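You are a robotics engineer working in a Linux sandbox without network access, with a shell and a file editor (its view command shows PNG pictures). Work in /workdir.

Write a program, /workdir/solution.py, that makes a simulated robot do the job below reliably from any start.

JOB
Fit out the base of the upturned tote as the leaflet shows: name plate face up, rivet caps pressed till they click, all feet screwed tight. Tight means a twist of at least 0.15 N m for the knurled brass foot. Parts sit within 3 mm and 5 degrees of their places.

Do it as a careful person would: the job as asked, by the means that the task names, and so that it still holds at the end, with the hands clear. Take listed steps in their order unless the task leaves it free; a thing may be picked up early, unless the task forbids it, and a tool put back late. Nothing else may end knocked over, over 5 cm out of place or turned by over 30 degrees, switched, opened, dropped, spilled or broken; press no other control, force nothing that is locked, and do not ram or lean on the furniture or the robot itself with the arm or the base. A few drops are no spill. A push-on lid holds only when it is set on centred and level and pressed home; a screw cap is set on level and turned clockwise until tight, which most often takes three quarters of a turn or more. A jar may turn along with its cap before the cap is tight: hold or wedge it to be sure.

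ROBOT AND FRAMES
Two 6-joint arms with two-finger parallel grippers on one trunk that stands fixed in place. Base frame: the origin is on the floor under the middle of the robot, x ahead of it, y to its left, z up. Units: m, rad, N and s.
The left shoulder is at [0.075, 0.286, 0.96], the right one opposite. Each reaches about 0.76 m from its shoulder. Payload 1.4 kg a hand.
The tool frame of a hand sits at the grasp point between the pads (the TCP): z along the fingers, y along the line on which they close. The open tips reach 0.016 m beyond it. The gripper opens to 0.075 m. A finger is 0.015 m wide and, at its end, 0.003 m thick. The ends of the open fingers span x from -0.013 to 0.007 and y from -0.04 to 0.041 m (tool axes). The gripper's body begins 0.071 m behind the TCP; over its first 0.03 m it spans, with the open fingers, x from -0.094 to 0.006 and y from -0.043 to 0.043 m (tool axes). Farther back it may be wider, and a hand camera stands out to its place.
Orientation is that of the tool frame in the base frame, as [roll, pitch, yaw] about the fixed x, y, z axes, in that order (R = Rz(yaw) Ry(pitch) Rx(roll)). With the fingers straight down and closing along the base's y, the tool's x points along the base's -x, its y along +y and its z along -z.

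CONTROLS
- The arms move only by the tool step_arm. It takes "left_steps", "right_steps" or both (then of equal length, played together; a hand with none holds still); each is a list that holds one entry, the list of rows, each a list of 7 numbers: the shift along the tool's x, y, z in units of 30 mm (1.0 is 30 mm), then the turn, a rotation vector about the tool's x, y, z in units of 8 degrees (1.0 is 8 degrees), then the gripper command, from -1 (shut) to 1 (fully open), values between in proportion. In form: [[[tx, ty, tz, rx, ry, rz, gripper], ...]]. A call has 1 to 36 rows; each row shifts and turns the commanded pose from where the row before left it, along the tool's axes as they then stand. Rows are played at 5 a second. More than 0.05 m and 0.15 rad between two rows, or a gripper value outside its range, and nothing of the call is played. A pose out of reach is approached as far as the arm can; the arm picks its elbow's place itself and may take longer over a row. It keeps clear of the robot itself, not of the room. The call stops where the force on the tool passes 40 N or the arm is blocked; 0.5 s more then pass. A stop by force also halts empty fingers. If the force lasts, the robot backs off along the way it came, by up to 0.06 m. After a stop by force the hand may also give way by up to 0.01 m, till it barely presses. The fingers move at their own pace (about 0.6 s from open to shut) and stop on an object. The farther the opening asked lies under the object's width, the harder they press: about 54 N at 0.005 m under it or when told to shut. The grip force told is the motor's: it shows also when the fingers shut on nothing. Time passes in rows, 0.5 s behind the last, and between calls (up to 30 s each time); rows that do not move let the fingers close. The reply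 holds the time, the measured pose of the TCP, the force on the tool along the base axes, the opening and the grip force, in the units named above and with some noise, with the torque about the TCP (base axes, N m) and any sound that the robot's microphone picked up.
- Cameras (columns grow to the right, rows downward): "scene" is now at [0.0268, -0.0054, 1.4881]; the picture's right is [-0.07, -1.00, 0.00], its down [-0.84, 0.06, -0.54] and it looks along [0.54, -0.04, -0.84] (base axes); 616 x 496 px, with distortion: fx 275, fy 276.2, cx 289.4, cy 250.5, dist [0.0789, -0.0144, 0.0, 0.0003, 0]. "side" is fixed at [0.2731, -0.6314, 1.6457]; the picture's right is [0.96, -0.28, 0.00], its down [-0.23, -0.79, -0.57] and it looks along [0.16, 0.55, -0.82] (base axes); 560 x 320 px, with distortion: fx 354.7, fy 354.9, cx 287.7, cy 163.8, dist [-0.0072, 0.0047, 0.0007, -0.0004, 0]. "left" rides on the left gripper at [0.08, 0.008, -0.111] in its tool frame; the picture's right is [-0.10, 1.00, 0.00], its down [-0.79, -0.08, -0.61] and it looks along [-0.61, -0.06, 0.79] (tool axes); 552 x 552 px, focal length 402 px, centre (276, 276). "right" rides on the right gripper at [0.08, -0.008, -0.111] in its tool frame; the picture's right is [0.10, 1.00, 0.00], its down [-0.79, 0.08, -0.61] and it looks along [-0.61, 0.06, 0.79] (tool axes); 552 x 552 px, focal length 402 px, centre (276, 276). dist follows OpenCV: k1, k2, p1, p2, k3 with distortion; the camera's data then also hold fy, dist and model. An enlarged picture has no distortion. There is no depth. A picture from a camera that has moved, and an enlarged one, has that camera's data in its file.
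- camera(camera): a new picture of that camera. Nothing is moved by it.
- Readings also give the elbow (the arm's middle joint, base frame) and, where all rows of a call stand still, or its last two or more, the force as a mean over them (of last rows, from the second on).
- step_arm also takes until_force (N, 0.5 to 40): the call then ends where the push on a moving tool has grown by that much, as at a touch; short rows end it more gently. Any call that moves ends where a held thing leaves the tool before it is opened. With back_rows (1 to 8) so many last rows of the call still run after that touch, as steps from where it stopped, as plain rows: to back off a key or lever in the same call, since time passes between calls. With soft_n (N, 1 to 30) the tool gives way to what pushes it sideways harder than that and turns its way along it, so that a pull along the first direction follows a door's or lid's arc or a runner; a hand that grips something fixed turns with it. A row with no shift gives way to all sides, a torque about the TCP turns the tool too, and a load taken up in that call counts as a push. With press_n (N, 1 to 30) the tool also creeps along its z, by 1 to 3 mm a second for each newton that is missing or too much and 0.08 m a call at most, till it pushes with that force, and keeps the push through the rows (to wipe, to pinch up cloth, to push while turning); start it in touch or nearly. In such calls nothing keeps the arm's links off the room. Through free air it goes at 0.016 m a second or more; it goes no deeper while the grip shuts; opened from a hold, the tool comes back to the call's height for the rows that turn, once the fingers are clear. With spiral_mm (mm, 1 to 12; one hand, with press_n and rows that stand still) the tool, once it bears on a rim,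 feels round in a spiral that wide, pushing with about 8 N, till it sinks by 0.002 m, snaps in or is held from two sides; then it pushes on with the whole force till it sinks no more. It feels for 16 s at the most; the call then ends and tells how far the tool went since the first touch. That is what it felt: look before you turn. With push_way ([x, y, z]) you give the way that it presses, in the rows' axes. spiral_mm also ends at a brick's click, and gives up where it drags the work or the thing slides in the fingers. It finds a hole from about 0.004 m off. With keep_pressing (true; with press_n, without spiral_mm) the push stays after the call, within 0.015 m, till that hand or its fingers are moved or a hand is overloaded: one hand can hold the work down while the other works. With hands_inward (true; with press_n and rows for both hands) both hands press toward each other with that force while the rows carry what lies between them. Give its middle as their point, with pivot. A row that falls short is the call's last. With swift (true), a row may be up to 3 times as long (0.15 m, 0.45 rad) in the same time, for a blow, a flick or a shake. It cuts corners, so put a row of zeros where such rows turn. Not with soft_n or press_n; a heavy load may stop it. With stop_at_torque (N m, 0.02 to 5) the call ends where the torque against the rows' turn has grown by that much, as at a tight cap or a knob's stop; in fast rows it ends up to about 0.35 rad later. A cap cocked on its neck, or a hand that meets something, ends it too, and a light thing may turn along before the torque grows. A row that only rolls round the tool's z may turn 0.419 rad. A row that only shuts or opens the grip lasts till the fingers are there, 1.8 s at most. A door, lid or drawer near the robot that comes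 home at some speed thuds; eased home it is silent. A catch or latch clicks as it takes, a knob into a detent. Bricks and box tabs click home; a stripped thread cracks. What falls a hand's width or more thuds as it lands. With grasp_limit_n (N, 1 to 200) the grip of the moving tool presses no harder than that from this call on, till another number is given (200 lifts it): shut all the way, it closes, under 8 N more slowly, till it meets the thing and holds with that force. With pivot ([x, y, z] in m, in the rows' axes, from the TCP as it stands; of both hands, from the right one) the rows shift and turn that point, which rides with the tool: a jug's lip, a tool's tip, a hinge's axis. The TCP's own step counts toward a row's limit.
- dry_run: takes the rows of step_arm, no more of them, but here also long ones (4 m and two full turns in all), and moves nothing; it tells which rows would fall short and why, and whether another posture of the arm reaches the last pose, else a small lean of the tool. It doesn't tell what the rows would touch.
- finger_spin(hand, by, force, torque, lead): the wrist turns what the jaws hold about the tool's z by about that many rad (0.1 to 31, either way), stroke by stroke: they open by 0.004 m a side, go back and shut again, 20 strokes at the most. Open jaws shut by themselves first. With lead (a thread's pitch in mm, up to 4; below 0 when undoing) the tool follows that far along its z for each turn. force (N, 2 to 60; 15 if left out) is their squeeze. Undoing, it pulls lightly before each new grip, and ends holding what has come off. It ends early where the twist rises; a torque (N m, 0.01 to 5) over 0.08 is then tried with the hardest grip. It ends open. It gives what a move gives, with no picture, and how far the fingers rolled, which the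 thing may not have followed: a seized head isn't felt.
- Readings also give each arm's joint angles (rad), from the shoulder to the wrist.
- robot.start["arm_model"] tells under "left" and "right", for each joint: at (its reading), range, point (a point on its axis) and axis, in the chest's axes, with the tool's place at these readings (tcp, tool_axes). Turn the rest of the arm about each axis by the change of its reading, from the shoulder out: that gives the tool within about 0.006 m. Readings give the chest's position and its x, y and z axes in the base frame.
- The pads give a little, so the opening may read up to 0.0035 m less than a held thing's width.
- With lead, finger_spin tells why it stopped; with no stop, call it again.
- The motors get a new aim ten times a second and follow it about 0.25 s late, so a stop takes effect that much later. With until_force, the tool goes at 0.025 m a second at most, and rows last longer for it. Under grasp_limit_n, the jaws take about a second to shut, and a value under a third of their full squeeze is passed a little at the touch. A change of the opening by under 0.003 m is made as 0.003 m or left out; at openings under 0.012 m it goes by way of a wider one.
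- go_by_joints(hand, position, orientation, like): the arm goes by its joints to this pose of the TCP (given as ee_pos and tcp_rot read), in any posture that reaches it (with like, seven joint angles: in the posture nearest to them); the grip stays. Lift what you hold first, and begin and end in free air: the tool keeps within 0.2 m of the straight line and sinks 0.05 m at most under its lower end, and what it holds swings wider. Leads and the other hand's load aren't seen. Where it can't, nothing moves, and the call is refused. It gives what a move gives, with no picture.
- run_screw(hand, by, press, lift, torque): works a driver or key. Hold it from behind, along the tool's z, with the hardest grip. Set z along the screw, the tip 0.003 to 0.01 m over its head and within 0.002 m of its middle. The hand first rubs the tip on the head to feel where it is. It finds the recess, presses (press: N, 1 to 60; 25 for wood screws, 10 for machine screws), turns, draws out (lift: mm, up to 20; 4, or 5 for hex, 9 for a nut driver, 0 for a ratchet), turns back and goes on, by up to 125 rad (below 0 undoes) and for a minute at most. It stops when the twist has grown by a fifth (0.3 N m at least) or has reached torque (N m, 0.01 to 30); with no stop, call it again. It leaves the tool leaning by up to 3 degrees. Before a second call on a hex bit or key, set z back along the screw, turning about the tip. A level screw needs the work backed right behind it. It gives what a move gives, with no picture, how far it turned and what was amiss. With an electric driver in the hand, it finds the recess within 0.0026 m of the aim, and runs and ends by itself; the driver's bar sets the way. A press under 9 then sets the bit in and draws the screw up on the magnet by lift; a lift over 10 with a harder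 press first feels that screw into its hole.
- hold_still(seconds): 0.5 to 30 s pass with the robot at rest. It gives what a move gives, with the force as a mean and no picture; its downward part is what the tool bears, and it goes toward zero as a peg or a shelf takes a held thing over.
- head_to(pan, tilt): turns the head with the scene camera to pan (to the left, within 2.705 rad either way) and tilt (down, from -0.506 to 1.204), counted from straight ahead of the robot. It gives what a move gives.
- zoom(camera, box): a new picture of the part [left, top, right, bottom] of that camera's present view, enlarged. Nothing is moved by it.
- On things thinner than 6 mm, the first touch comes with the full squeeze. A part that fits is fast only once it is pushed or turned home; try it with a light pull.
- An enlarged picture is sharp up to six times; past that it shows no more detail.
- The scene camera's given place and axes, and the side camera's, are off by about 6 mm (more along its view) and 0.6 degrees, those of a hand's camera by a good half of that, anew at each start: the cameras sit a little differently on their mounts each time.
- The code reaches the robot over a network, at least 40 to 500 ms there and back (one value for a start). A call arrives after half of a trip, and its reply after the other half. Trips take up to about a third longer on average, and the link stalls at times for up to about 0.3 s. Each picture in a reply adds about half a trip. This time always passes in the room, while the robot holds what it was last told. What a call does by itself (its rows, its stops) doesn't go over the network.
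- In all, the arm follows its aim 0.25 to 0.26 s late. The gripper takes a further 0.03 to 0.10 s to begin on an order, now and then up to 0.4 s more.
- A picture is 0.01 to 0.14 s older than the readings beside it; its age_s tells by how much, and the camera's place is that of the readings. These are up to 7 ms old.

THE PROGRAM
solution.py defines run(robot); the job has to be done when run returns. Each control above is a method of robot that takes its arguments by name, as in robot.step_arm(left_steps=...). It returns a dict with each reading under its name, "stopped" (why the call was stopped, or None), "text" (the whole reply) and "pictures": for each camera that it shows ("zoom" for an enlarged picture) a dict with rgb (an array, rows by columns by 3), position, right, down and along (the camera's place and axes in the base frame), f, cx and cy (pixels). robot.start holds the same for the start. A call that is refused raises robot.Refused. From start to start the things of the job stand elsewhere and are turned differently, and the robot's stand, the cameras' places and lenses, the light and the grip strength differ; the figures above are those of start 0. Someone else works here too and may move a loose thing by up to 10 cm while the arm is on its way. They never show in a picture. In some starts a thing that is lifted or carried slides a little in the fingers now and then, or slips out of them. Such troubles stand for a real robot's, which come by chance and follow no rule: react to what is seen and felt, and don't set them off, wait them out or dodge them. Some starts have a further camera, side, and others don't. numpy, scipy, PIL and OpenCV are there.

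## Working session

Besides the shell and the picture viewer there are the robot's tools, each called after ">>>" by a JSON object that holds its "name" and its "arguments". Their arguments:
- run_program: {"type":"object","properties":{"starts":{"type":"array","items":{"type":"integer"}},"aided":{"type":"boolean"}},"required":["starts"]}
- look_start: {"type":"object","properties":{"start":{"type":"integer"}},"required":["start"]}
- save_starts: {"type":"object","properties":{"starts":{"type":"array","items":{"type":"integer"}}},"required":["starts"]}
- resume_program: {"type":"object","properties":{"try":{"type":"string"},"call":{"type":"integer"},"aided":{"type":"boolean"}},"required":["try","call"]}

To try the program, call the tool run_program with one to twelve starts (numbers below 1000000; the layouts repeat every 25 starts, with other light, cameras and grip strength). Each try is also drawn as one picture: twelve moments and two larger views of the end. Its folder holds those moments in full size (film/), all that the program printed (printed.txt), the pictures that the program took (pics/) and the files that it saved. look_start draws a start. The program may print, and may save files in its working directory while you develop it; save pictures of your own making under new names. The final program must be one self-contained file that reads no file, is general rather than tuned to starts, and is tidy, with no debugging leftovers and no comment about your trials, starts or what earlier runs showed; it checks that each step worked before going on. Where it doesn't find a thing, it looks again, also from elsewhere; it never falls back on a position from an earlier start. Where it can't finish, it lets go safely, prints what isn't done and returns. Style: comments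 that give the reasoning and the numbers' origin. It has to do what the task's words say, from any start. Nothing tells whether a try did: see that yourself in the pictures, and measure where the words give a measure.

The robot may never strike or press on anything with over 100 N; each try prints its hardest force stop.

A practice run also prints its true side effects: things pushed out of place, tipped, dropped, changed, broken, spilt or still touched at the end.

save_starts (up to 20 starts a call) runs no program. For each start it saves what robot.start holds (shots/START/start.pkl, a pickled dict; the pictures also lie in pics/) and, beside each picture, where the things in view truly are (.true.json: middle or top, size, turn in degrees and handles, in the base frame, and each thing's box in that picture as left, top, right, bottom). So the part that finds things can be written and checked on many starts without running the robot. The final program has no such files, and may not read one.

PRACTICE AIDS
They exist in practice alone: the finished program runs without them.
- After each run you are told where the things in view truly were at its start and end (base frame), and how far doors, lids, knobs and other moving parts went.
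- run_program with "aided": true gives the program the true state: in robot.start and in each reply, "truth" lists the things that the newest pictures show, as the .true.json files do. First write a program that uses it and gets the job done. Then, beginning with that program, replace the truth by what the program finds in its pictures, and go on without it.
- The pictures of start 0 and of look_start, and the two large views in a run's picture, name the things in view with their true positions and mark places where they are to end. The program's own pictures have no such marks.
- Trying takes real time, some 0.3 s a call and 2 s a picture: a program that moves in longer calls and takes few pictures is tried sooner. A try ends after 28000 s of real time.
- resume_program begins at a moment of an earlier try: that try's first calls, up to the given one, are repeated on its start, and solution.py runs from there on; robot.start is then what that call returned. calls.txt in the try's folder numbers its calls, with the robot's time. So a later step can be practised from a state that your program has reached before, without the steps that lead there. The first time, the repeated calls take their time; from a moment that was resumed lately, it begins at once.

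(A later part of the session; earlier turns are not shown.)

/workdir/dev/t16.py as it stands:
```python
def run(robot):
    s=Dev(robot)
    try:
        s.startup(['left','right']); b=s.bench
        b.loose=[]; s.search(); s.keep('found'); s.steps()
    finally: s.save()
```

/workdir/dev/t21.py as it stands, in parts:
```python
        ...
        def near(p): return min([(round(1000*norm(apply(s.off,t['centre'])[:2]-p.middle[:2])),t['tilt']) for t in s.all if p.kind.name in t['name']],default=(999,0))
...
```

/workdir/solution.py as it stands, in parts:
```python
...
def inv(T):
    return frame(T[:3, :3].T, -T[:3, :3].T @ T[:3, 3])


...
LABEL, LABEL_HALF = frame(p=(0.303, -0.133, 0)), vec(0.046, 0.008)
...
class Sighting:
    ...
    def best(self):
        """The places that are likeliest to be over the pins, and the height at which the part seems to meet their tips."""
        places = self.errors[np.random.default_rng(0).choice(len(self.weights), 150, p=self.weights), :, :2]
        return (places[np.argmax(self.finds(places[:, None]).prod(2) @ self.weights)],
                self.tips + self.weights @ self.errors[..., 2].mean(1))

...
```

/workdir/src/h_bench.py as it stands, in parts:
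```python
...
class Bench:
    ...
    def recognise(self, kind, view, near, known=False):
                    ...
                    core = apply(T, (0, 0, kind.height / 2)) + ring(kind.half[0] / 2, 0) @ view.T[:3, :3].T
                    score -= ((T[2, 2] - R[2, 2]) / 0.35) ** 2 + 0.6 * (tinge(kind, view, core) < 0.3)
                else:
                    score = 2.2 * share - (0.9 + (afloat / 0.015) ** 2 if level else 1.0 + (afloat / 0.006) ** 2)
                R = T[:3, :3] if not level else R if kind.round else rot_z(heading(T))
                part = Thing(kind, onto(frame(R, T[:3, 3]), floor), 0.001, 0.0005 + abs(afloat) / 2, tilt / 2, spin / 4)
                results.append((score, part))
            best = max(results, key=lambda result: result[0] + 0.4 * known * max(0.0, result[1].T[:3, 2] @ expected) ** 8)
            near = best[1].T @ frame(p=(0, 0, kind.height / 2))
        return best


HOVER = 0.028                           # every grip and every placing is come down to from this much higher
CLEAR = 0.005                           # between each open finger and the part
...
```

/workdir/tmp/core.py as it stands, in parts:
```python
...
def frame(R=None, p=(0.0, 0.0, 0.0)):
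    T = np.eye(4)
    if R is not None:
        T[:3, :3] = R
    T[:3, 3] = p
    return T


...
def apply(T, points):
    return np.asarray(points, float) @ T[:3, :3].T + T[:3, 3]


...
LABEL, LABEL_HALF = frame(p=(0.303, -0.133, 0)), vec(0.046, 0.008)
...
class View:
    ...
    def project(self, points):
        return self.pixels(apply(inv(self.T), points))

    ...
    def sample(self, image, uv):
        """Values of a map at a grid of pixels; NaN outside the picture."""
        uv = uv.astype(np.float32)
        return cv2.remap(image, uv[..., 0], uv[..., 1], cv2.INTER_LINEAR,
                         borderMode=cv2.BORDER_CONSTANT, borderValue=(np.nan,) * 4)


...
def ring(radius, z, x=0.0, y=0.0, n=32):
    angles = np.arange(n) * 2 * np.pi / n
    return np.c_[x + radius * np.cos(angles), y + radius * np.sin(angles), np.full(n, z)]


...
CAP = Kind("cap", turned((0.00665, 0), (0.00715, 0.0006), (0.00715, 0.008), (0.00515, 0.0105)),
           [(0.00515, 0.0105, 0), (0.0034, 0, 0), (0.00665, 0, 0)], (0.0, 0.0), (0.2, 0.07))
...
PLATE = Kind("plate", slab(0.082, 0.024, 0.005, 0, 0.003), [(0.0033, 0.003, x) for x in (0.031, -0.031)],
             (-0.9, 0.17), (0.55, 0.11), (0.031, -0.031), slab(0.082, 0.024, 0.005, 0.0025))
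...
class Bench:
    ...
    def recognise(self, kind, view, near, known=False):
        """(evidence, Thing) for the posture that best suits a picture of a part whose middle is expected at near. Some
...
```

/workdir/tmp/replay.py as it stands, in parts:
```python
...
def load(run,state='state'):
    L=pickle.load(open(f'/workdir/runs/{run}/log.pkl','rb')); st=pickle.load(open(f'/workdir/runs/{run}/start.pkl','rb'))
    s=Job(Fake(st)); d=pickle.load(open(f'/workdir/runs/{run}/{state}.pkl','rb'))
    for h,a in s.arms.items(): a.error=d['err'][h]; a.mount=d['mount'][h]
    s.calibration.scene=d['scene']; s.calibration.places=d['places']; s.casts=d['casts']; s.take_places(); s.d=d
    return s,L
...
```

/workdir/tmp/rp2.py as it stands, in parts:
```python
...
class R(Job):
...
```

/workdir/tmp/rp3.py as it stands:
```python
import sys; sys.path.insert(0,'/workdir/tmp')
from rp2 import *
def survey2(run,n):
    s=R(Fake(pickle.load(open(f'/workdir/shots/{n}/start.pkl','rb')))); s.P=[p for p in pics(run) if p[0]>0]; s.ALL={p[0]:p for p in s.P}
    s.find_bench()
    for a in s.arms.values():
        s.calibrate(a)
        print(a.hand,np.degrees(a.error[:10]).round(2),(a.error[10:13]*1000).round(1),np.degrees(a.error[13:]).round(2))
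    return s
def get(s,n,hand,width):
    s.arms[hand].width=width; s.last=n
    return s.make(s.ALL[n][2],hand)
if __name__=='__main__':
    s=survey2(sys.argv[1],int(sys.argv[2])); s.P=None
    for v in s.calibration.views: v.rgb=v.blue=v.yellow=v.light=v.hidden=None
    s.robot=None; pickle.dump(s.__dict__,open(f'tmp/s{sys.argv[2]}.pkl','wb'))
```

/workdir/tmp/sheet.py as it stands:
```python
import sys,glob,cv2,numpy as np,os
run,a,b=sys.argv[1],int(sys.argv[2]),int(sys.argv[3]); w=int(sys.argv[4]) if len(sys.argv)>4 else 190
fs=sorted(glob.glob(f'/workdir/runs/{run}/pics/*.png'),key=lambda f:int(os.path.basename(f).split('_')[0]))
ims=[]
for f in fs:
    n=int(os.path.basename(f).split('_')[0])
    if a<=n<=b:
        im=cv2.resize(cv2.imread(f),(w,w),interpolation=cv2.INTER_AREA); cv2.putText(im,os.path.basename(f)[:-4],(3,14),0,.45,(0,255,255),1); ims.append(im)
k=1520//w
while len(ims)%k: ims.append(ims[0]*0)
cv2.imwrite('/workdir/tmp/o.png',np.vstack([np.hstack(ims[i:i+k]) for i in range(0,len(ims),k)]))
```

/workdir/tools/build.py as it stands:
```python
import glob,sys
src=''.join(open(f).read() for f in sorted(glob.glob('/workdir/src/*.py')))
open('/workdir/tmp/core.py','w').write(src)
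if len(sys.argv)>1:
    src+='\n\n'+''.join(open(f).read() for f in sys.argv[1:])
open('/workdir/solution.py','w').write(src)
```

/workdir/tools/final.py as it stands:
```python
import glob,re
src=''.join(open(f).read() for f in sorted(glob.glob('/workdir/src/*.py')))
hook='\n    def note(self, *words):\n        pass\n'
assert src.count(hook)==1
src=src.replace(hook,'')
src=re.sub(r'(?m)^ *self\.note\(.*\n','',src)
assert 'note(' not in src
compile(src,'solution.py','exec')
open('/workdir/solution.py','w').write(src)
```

```bash
cd /workdir && python3 tmp/sheet.py 055_start19 386 470 300 && cat runs/055_start19/pics/434_zoom.json
```

```text
cat: runs/055_start19/pics/434_zoom.json: No such file or directory
```

View /workdir/tmp/o.png

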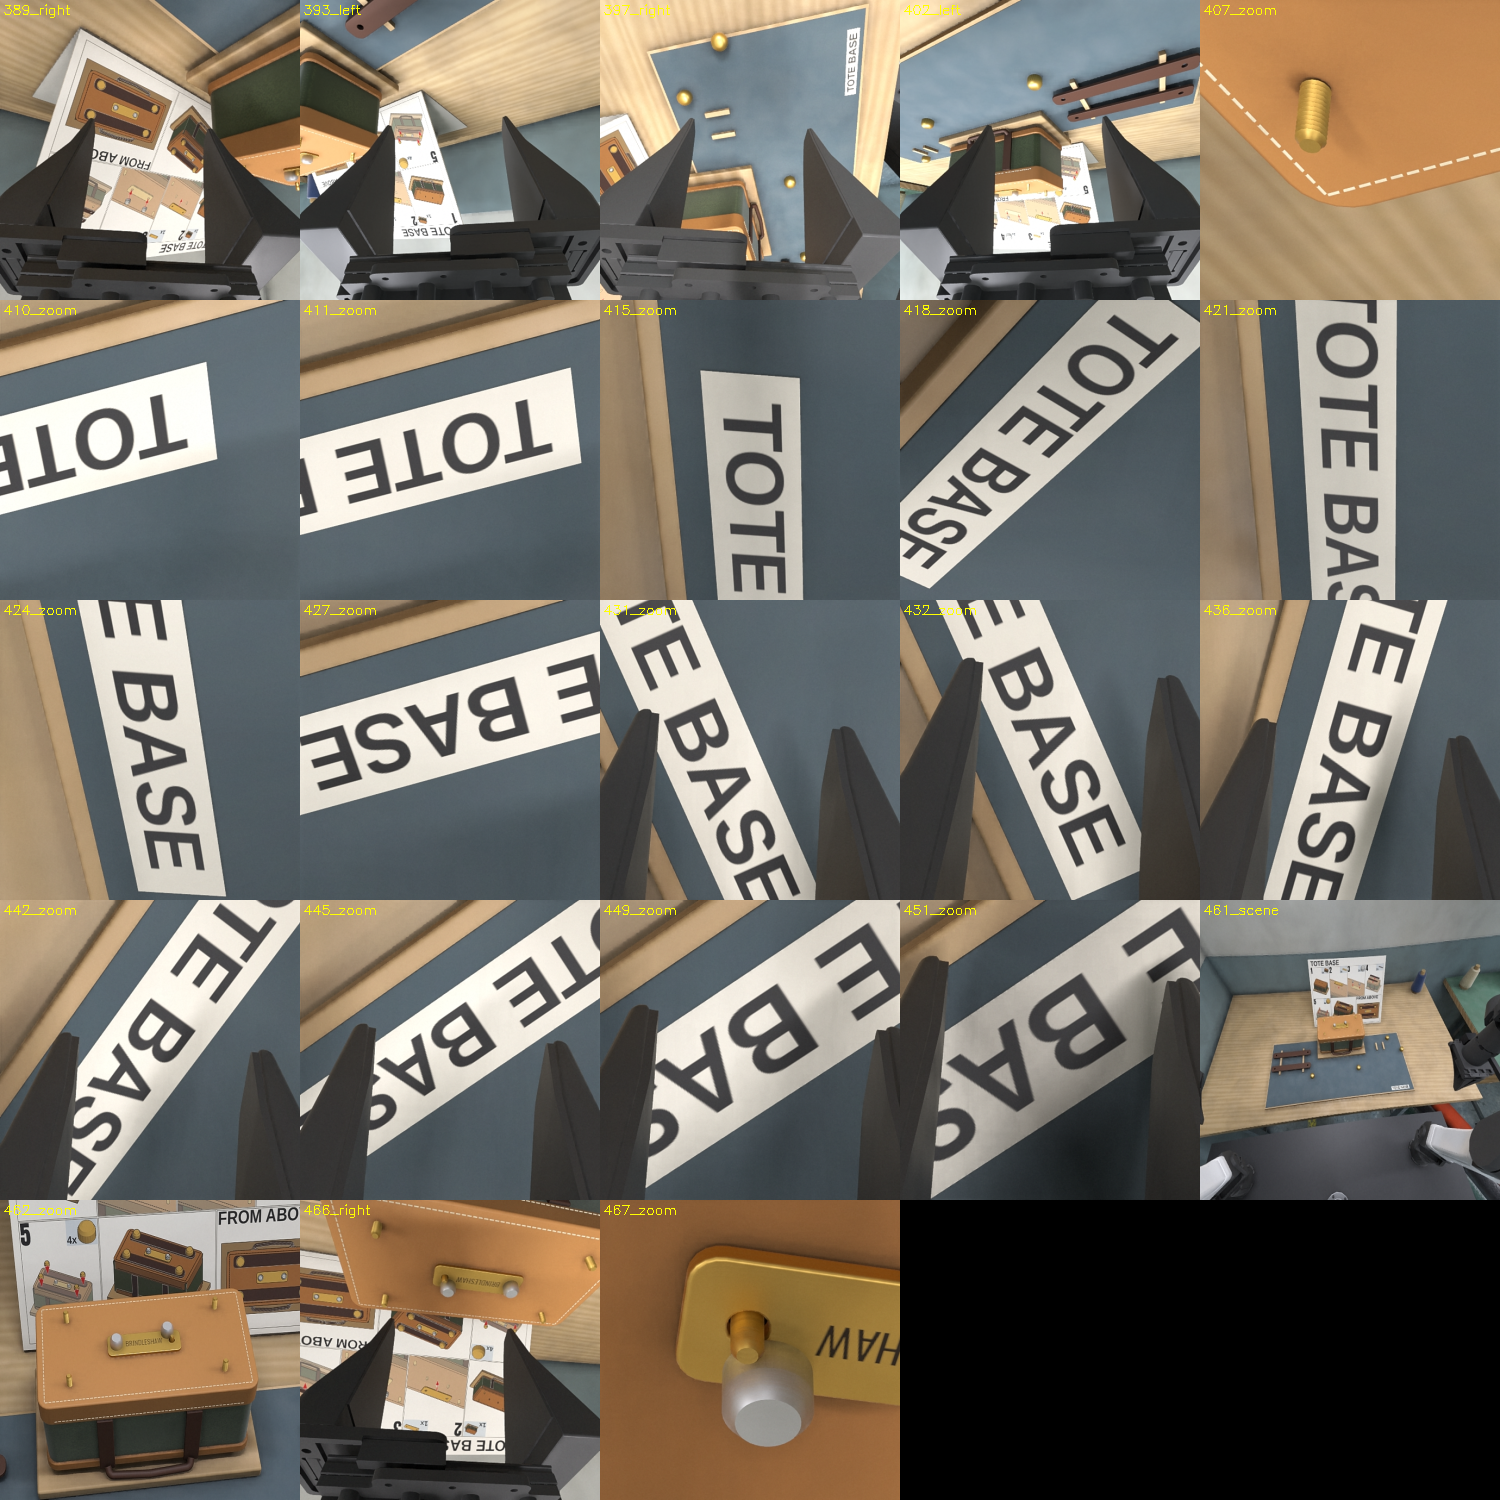

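```bash
cd /workdir && cat > tmp/rp5.py <<'E'
import sys; sys.path.insert(0,'/workdir/tmp')
from rp3 import *
s=R.__new__(R); s.__dict__=pickle.load(open('tmp/s19.pkl','rb')); b=s.bench
b.fitted=[(PLATE,frame())]
for n in [410,411,415,418,421,424,427,431,432,436,442,445]:
    v=get(s,n,'right',0.075 if n<430 else 0.024)
    out=[]
    for x in (-0.036,-0.024,-0.012,0,0.012,0.024,0.036):
        T=b.board@LABEL@frame(p=(x,0,CAP.height/2))
        uv=v.project(T[:3,3][None])[0]
        if not (100<uv[0]<v.light.shape[1]-100 and 100<uv[1]<v.light.shape[0]-100): continue
        sc,th=b.recognise(CAP,v,T)
        core=apply(th.T,(0,0,CAP.height/2))+np.vstack([ring(r,0)@v.T[:3,:3].T for r in (0.002,0.004,0.0055)])
        L=v.sample(v.light,v.project(core)[None])
        out.append((round(sc,2),round(np.degrees(th.tilt)),np.percentile(L,[10,50,90]).round(2).tolist()))
    print(n,out)
E
python3 tmp/rp5.py; grep -n "LABEL" src/*.py | head
```

```text
410 [(np.float64(0.48), 127, [4.41, 5.55, 5.55]), (np.float64(0.48), 128, [4.41, 5.55, 5.55])]
411 [(np.float64(0.51), 126, [4.34, 5.51, 5.51]), (np.float64(0.55), 127, [4.34, 5.51, 5.52]), (np.float64(0.54), 127, [4.34, 5.51, 5.52])]
415 [(np.float64(0.48), 92, [4.11, 5.23, 5.27]), (np.float64(0.62), 91, [4.14, 5.24, 5.26])]
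418 [(np.float64(0.54), 127, [4.06, 5.21, 5.28]), (np.float64(0.76), 89, [4.08, 5.24, 5.29]), (np.float64(0.38), 127, [4.18, 5.34, 5.38]), (np.float64(0.24), 89, [4.18, 5.34, 5.38]), (np.float64(0.54), 91, [4.2, 5.36, 5.42])]
421 [(np.float64(0.73), 92, [4.2, 5.27, 5.29]), (np.float64(0.59), 128, [4.25, 5.28, 5.31]), (np.float64(0.52), 127, [4.24, 5.29, 5.33])]
424 [(np.float64(0.51), 126, [4.23, 5.46, 5.48]), (np.float64(0.59), 92, [4.21, 5.41, 5.44]), (np.float64(0.36), 89, [4.23, 5.36, 5.4])]
427 [(np.float64(0.59), 126, [4.26, 5.48, 5.51]), (np.float64(0.45), 126, [4.27, 5.44, 5.51]), (np.float64(0.34), 128, [4.56, 5.3, 5.49])]
431 [(np.float64(0.5), 127, [4.16, 5.44, 5.47]), (np.float64(0.42), 126, [4.31, 5.44, 5.47])]
432 [(np.float64(0.37), 90, [4.31, 5.43, 5.47]), (np.float64(0.33), 128, [4.25, 5.41, 5.47]), (np.float64(0.59), 89, [4.15, 5.34, 5.42])]
436 [(np.float64(0.4), 127, [4.33, 5.47, 5.49]), (np.float64(0.4), 126, [4.29, 5.46, 5.48]), (np.float64(0.53), 127, [4.19, 5.36, 5.44])]
442 [(np.float64(0.42), 127, [4.37, 5.51, 5.53]), (np.float64(0.42), 128, [4.37, 5.51, 5.53]), (np.float64(0.62), 127, [4.35, 5.39, 5.54])]
445 [(np.float64(0.09), 127, [4.35, 5.48, 5.51]), (np.float64(0.42), 128, [4.24, 5.47, 5.54]), (np.float64(0.6), 127, [4.23, 5.39, 5.53]), (np.float64(0.29), 89, [4.03, 4.57, 5.49])]
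src/b_dims.py:22:LABEL, LABEL_HALF = frame(p=(0.303, -0.133, 0)), vec(0.046, 0.008)
src/i_survey.py:193:                label = view.project(corners_of(bench.board @ LABEL, LABEL_HALF + 0.002))
src/i_survey.py:195:                clues += [(0.33, CAP, bench.board @ LABEL @ frame(p=(x, 0, CAP.height / 2))) for x in (-0.036, -0.012, 0.012, 0.036)]
```

```bash
cd /workdir && python3 - <<'E'
p='src/h_bench.py'
s=open(p).read()
s=s.replace('''            near = best[1].T @ frame(p=(0, 0, kind.height / 2))
        return best
''','''            near = best[1].T @ frame(p=(0, 0, kind.height / 2))
        # The label's letters have a cap's colour, and their sharp edges alone give evidence of up to 0.75.
        on_label = (np.abs(apply(inv(self.board @ LABEL), near[:3, 3])[:2]) < LABEL_HALF + 0.004).all()
        return best[0] - 0.3 * (kind is CAP and on_label), best[1]
''')
open(p,'w').write(s)
E
python3 tools/build.py dev/common.py dev/t16.py; python3 tmp/rp5.py | sed 's/np.float64//g; s/, \[[^]]*\]//g'; python3 tools/final.py; cp solution.py final_v3.py; python3 -m pyflakes solution.py 2>/dev/null; wc solution.py; grep -c "note" solution.py
```

```text
410 [((0.18), 127), ((0.18), 128)]
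411 [((0.21), 126), ((0.25), 127), ((0.24), 127)]
415 [((0.18), 92), ((0.32), 91)]
418 [((0.24), 127), ((0.46), 89), ((0.08), 127), ((-0.06), 89), ((0.24), 91)]
421 [((0.43), 92), ((0.29), 128), ((0.22), 127)]
424 [((0.21), 126), ((0.29), 92), ((0.06), 89)]
427 [((0.29), 126), ((0.15), 126), ((0.04), 128)]
431 [((0.2), 127), ((0.12), 126)]
432 [((0.07), 90), ((0.03), 128), ((0.29), 89)]
436 [((0.1), 127), ((0.1), 126), ((0.23), 127)]
442 [((0.12), 127), ((0.12), 128), ((0.32), 127)]
445 [((-0.21), 127), ((0.12), 128), ((0.3), 127), ((-0.01), 89)]
  2403  17529 134069 solution.py
0
```

>>> {"name": "run_program", "arguments": {"starts": [20,21]}}

```text
start 20: the program ran to its end; ended at 2705 s after 1396 calls; force stops 0; side effects: none; picture: runs/057_start20/film.png
truly, at the start (base frame, m): upturned tote bag middle [0.502, -0.063, 0.818], turned -91.0 degrees; leather runner middle [0.497, 0.212, 0.759], turned -91.0 degrees; leather runner middle [0.563, 0.212, 0.759], turned -91.0 degrees; brass name plate middle [0.555, -0.288, 0.758], turned -91.0 degrees; rivet cap middle [0.311, -0.172, 0.745], turned 151.0 degrees; rivet cap middle [0.524, -0.38, 0.754], turned -11.0 degrees; knurled brass foot middle [0.345, 0.039, 0.757], turned -133.0 degrees; knurled brass foot middle [0.667, 0.081, 0.748], turned 48.0 degrees; knurled brass foot middle [0.368, 0.09, 0.757], turned -140.0 degrees; knurled brass foot middle [0.427, -0.392, 0.757], turned 178.0 degrees; tote job board middle [0.482, -0.042, 0.748], turned -91.0 degrees
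truly, at the end (base frame, m): upturned tote bag middle [0.502, -0.063, 0.818], turned -91.0 degrees; leather runner middle [0.466, -0.063, 0.876], turned -91.0 degrees; leather runner middle [0.539, -0.064, 0.876], turned -91.0 degrees; brass name plate middle [0.502, -0.062, 0.875], turned -91.0 degrees; rivet cap middle [0.502, -0.032, 0.883], turned -107.0 degrees; rivet cap middle [0.501, -0.094, 0.883], turned -75.0 degrees; knurled brass foot middle [0.466, 0.023, 0.887], turned -125.0 degrees; knurled brass foot middle [0.464, -0.147, 0.887], turned -136.0 degrees; knurled brass foot middle [0.54, 0.022, 0.887], turned -98.0 degrees; knurled brass foot middle [0.538, -0.148, 0.887], turned -90.0 degrees
Fitted a plate.
Fitting a cap: the way was cut short: stopped in row 18 (right hand): the held thing left the tool; the commanded pose is now the measured one.
Fitted a cap.
Fitted a cap.
Fitting a runner: a pose is out of reach.
Fitted a runner.
Fitted a runner.
Fitted a foot.
Fitted a foot.
Fitted a foot.
Fitting a foot: a move was stopped: stopped in row 3 (left hand): the held thing left the tool; the commanded pose is now the measured one.
Fitting a foot: a move was stopped: stopped in row 3 (left hand): the held thing left the tool; the commanded pose is now the measured one.
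Fitted a foot.
All parts are fitted.

start 21: the program ran to its end; ended at 1891 s after 994 calls; force stops 0; side effects: none; picture: runs/057_start21/film.png
truly, at the start (base frame, m): upturned tote bag middle [0.431, -0.002, 0.818], turned -150.0 degrees; leather runner middle [0.387, 0.255, 0.759], turned -90.0 degrees; leather runner middle [0.453, 0.255, 0.759], turned -90.0 degrees; brass name plate middle [0.45, -0.245, 0.758], turned -90.0 degrees; rivet cap middle [0.546, -0.218, 0.745], turned -35.0 degrees; rivet cap middle [0.402, -0.248, 0.754], turned 115.0 degrees; knurled brass foot middle [0.266, 0.309, 0.757], turned 143.0 degrees; knurled brass foot middle [0.263, 0.208, 0.757], turned 90.0 degrees; knurled brass foot middle [0.23, -0.215, 0.757], turned 144.0 degrees; knurled brass foot middle [0.235, -0.036, 0.757], turned -177.0 degrees; tote job board middle [0.375, 0.0, 0.748], turned -90.0 degrees
truly, at the end (base frame, m): upturned tote bag middle [0.431, -0.002, 0.818], turned -150.0 degrees; leather runner middle [0.45, -0.034, 0.876], turned 31.0 degrees; leather runner middle [0.412, 0.029, 0.876], turned 30.0 degrees; brass name plate middle [0.431, -0.002, 0.875], turned -150.0 degrees; rivet cap middle [0.404, -0.018, 0.883], turned -4.0 degrees; rivet cap middle [0.458, 0.013, 0.883], turned 14.0 degrees; knurled brass foot middle [0.339, -0.013, 0.887], turned -109.0 degrees; knurled brass foot middle [0.523, 0.008, 0.887], turned 111.0 degrees; knurled brass foot middle [0.376, -0.077, 0.887], turned 171.0 degrees; knurled brass foot middle [0.486, 0.072, 0.887], turned -80.0 degrees
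Fitted a plate.
Fitted a cap.
Fitting a cap: there is no free way.
Fitted a cap.
Fitted a runner.
Fitted a runner.
Fitted a foot.
Fitted a foot.
Fitted a foot.
Fitted a foot.
All parts are fitted.
```

View /workdir/runs/057_start20/film.png

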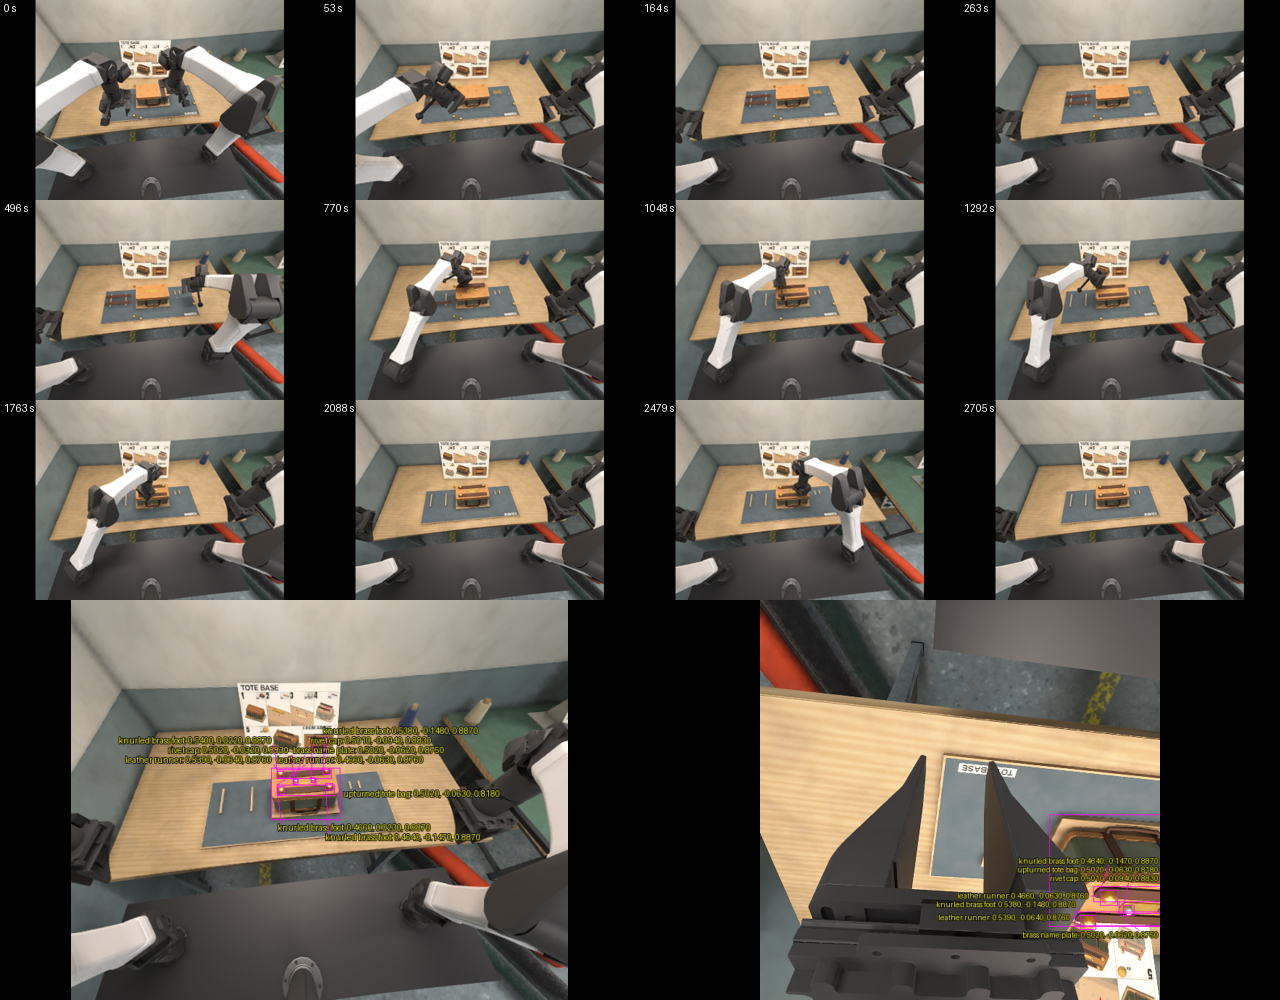

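```bash
cd /workdir; ls runs | tail -4; tail -5 runs/057_start20/printed.txt; tail -3 runs/057_start20/calls.txt
```

```text
055_start18
055_start19
057_start20
057_start21
Fitted a foot.
Fitting a foot: a move was stopped: stopped in row 3 (left hand): the held thing left the tool; the commanded pose is now the measured one.
Fitting a foot: a move was stopped: stopped in row 3 (left hand): the held thing left the tool; the commanded pose is now the measured one.
Fitted a foot.
All parts are fitted.
1394 2695.2 s step_arm
1395 2696.6 s step_arm
1396 2704.5 s step_arm
```

>>> {"name": "run_program", "arguments": {"starts": [22,23]}}

```text
start 22: the program ran to its end; ended at 2056 s after 1123 calls; force stops 0; side effects: none; picture: runs/058_start22/film.png
truly, at the start (base frame, m): upturned tote bag middle [0.416, -0.033, 0.818], turned 148.0 degrees; leather runner middle [0.387, 0.255, 0.759], turned -90.0 degrees; leather runner middle [0.453, 0.255, 0.759], turned -90.0 degrees; brass name plate middle [0.45, -0.245, 0.758], turned -90.0 degrees; rivet cap middle [0.548, -0.279, 0.745], turned 53.0 degrees; rivet cap middle [0.454, -0.323, 0.754], turned -114.0 degrees; knurled brass foot middle [0.227, -0.02, 0.757], turned 163.0 degrees; knurled brass foot middle [0.228, 0.139, 0.757], turned -171.0 degrees; knurled brass foot middle [0.3, -0.31, 0.757], turned 35.0 degrees; knurled brass foot middle [0.492, -0.233, 0.757], turned -77.0 degrees; tote job board middle [0.375, 0.0, 0.748], turned -90.0 degrees
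truly, at the end (base frame, m): upturned tote bag middle [0.417, -0.033, 0.818], turned 148.0 degrees; leather runner middle [0.436, -0.002, 0.876], turned -32.0 degrees; leather runner middle [0.396, -0.064, 0.876], turned -32.0 degrees; brass name plate middle [0.417, -0.034, 0.875], turned -32.0 degrees; rivet cap middle [0.39, -0.016, 0.883], turned 149.0 degrees; rivet cap middle [0.443, -0.049, 0.883], turned 115.0 degrees; knurled brass foot middle [0.325, -0.019, 0.887], turned 13.0 degrees; knurled brass foot middle [0.364, 0.044, 0.887], turned -26.0 degrees; knurled brass foot middle [0.508, -0.047, 0.887], turned -179.0 degrees; knurled brass foot middle [0.469, -0.109, 0.887], turned 67.0 degrees
Fitted a plate.
Fitted a cap.
Fitting a cap: there is no free way.
Fitting a cap: there is no free way.
Fitted a cap.
Fitted a runner.
Fitted a runner.
Fitted a foot.
Fitted a foot.
Fitted a foot.
Fitted a foot.
All parts are fitted.

start 23: the program ran to its end; ended at 2259 s after 1149 calls; force stops 0; side effects: none; picture: runs/058_start23/film.png
truly, at the start (base frame, m): upturned tote bag middle [0.521, -0.12, 0.818], turned 46.0 degrees; leather runner middle [0.437, 0.155, 0.759], turned -90.0 degrees; leather runner middle [0.503, 0.155, 0.759], turned -90.0 degrees; brass name plate middle [0.5, -0.345, 0.758], turned -90.0 degrees; rivet cap middle [0.297, -0.232, 0.754], turned 38.0 degrees; rivet cap middle [0.459, -0.344, 0.754], turned -171.0 degrees; knurled brass foot middle [0.296, 0.063, 0.757], turned 130.0 degrees; knurled brass foot middle [0.283, -0.033, 0.757], turned -179.0 degrees; knurled brass foot middle [0.586, -0.318, 0.752], turned 124.0 degrees; knurled brass foot middle [0.363, -0.393, 0.757], turned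 69.0 degrees; tote job board middle [0.425, -0.1, 0.748], turned -90.0 degrees
truly, at the end (base frame, m): upturned tote bag middle [0.492, -0.147, 0.818], turned 33.0 degrees; leather runner middle [0.512, -0.179, 0.876], turned -146.0 degrees; leather runner middle [0.472, -0.115, 0.876], turned -147.0 degrees; brass name plate middle [0.492, -0.147, 0.875], turned -146.0 degrees; rivet cap middle [0.466, -0.164, 0.883], turned 70.0 degrees; rivet cap middle [0.518, -0.13, 0.883], turned 63.0 degrees; knurled brass foot middle [0.583, -0.132, 0.887], turned 86.0 degrees; knurled brass foot middle [0.441, -0.225, 0.887], turned -149.0 degrees; knurled brass foot middle [0.401, -0.163, 0.887], turned -60.0 degrees; knurled brass foot middle [0.543, -0.07, 0.887], turned 170.0 degrees
Fitted a plate.
Fitted a cap.
Fitted a cap.
Fitted a runner.
Fitted a runner.
Fitted a foot.
Fitted a foot.
Fitted a foot.
Fitting a foot: the way was cut short: stopped in row 6 (right hand): the held thing left the tool; the commanded pose is now the measured one.
Fitted a foot.
All parts are fitted.
```

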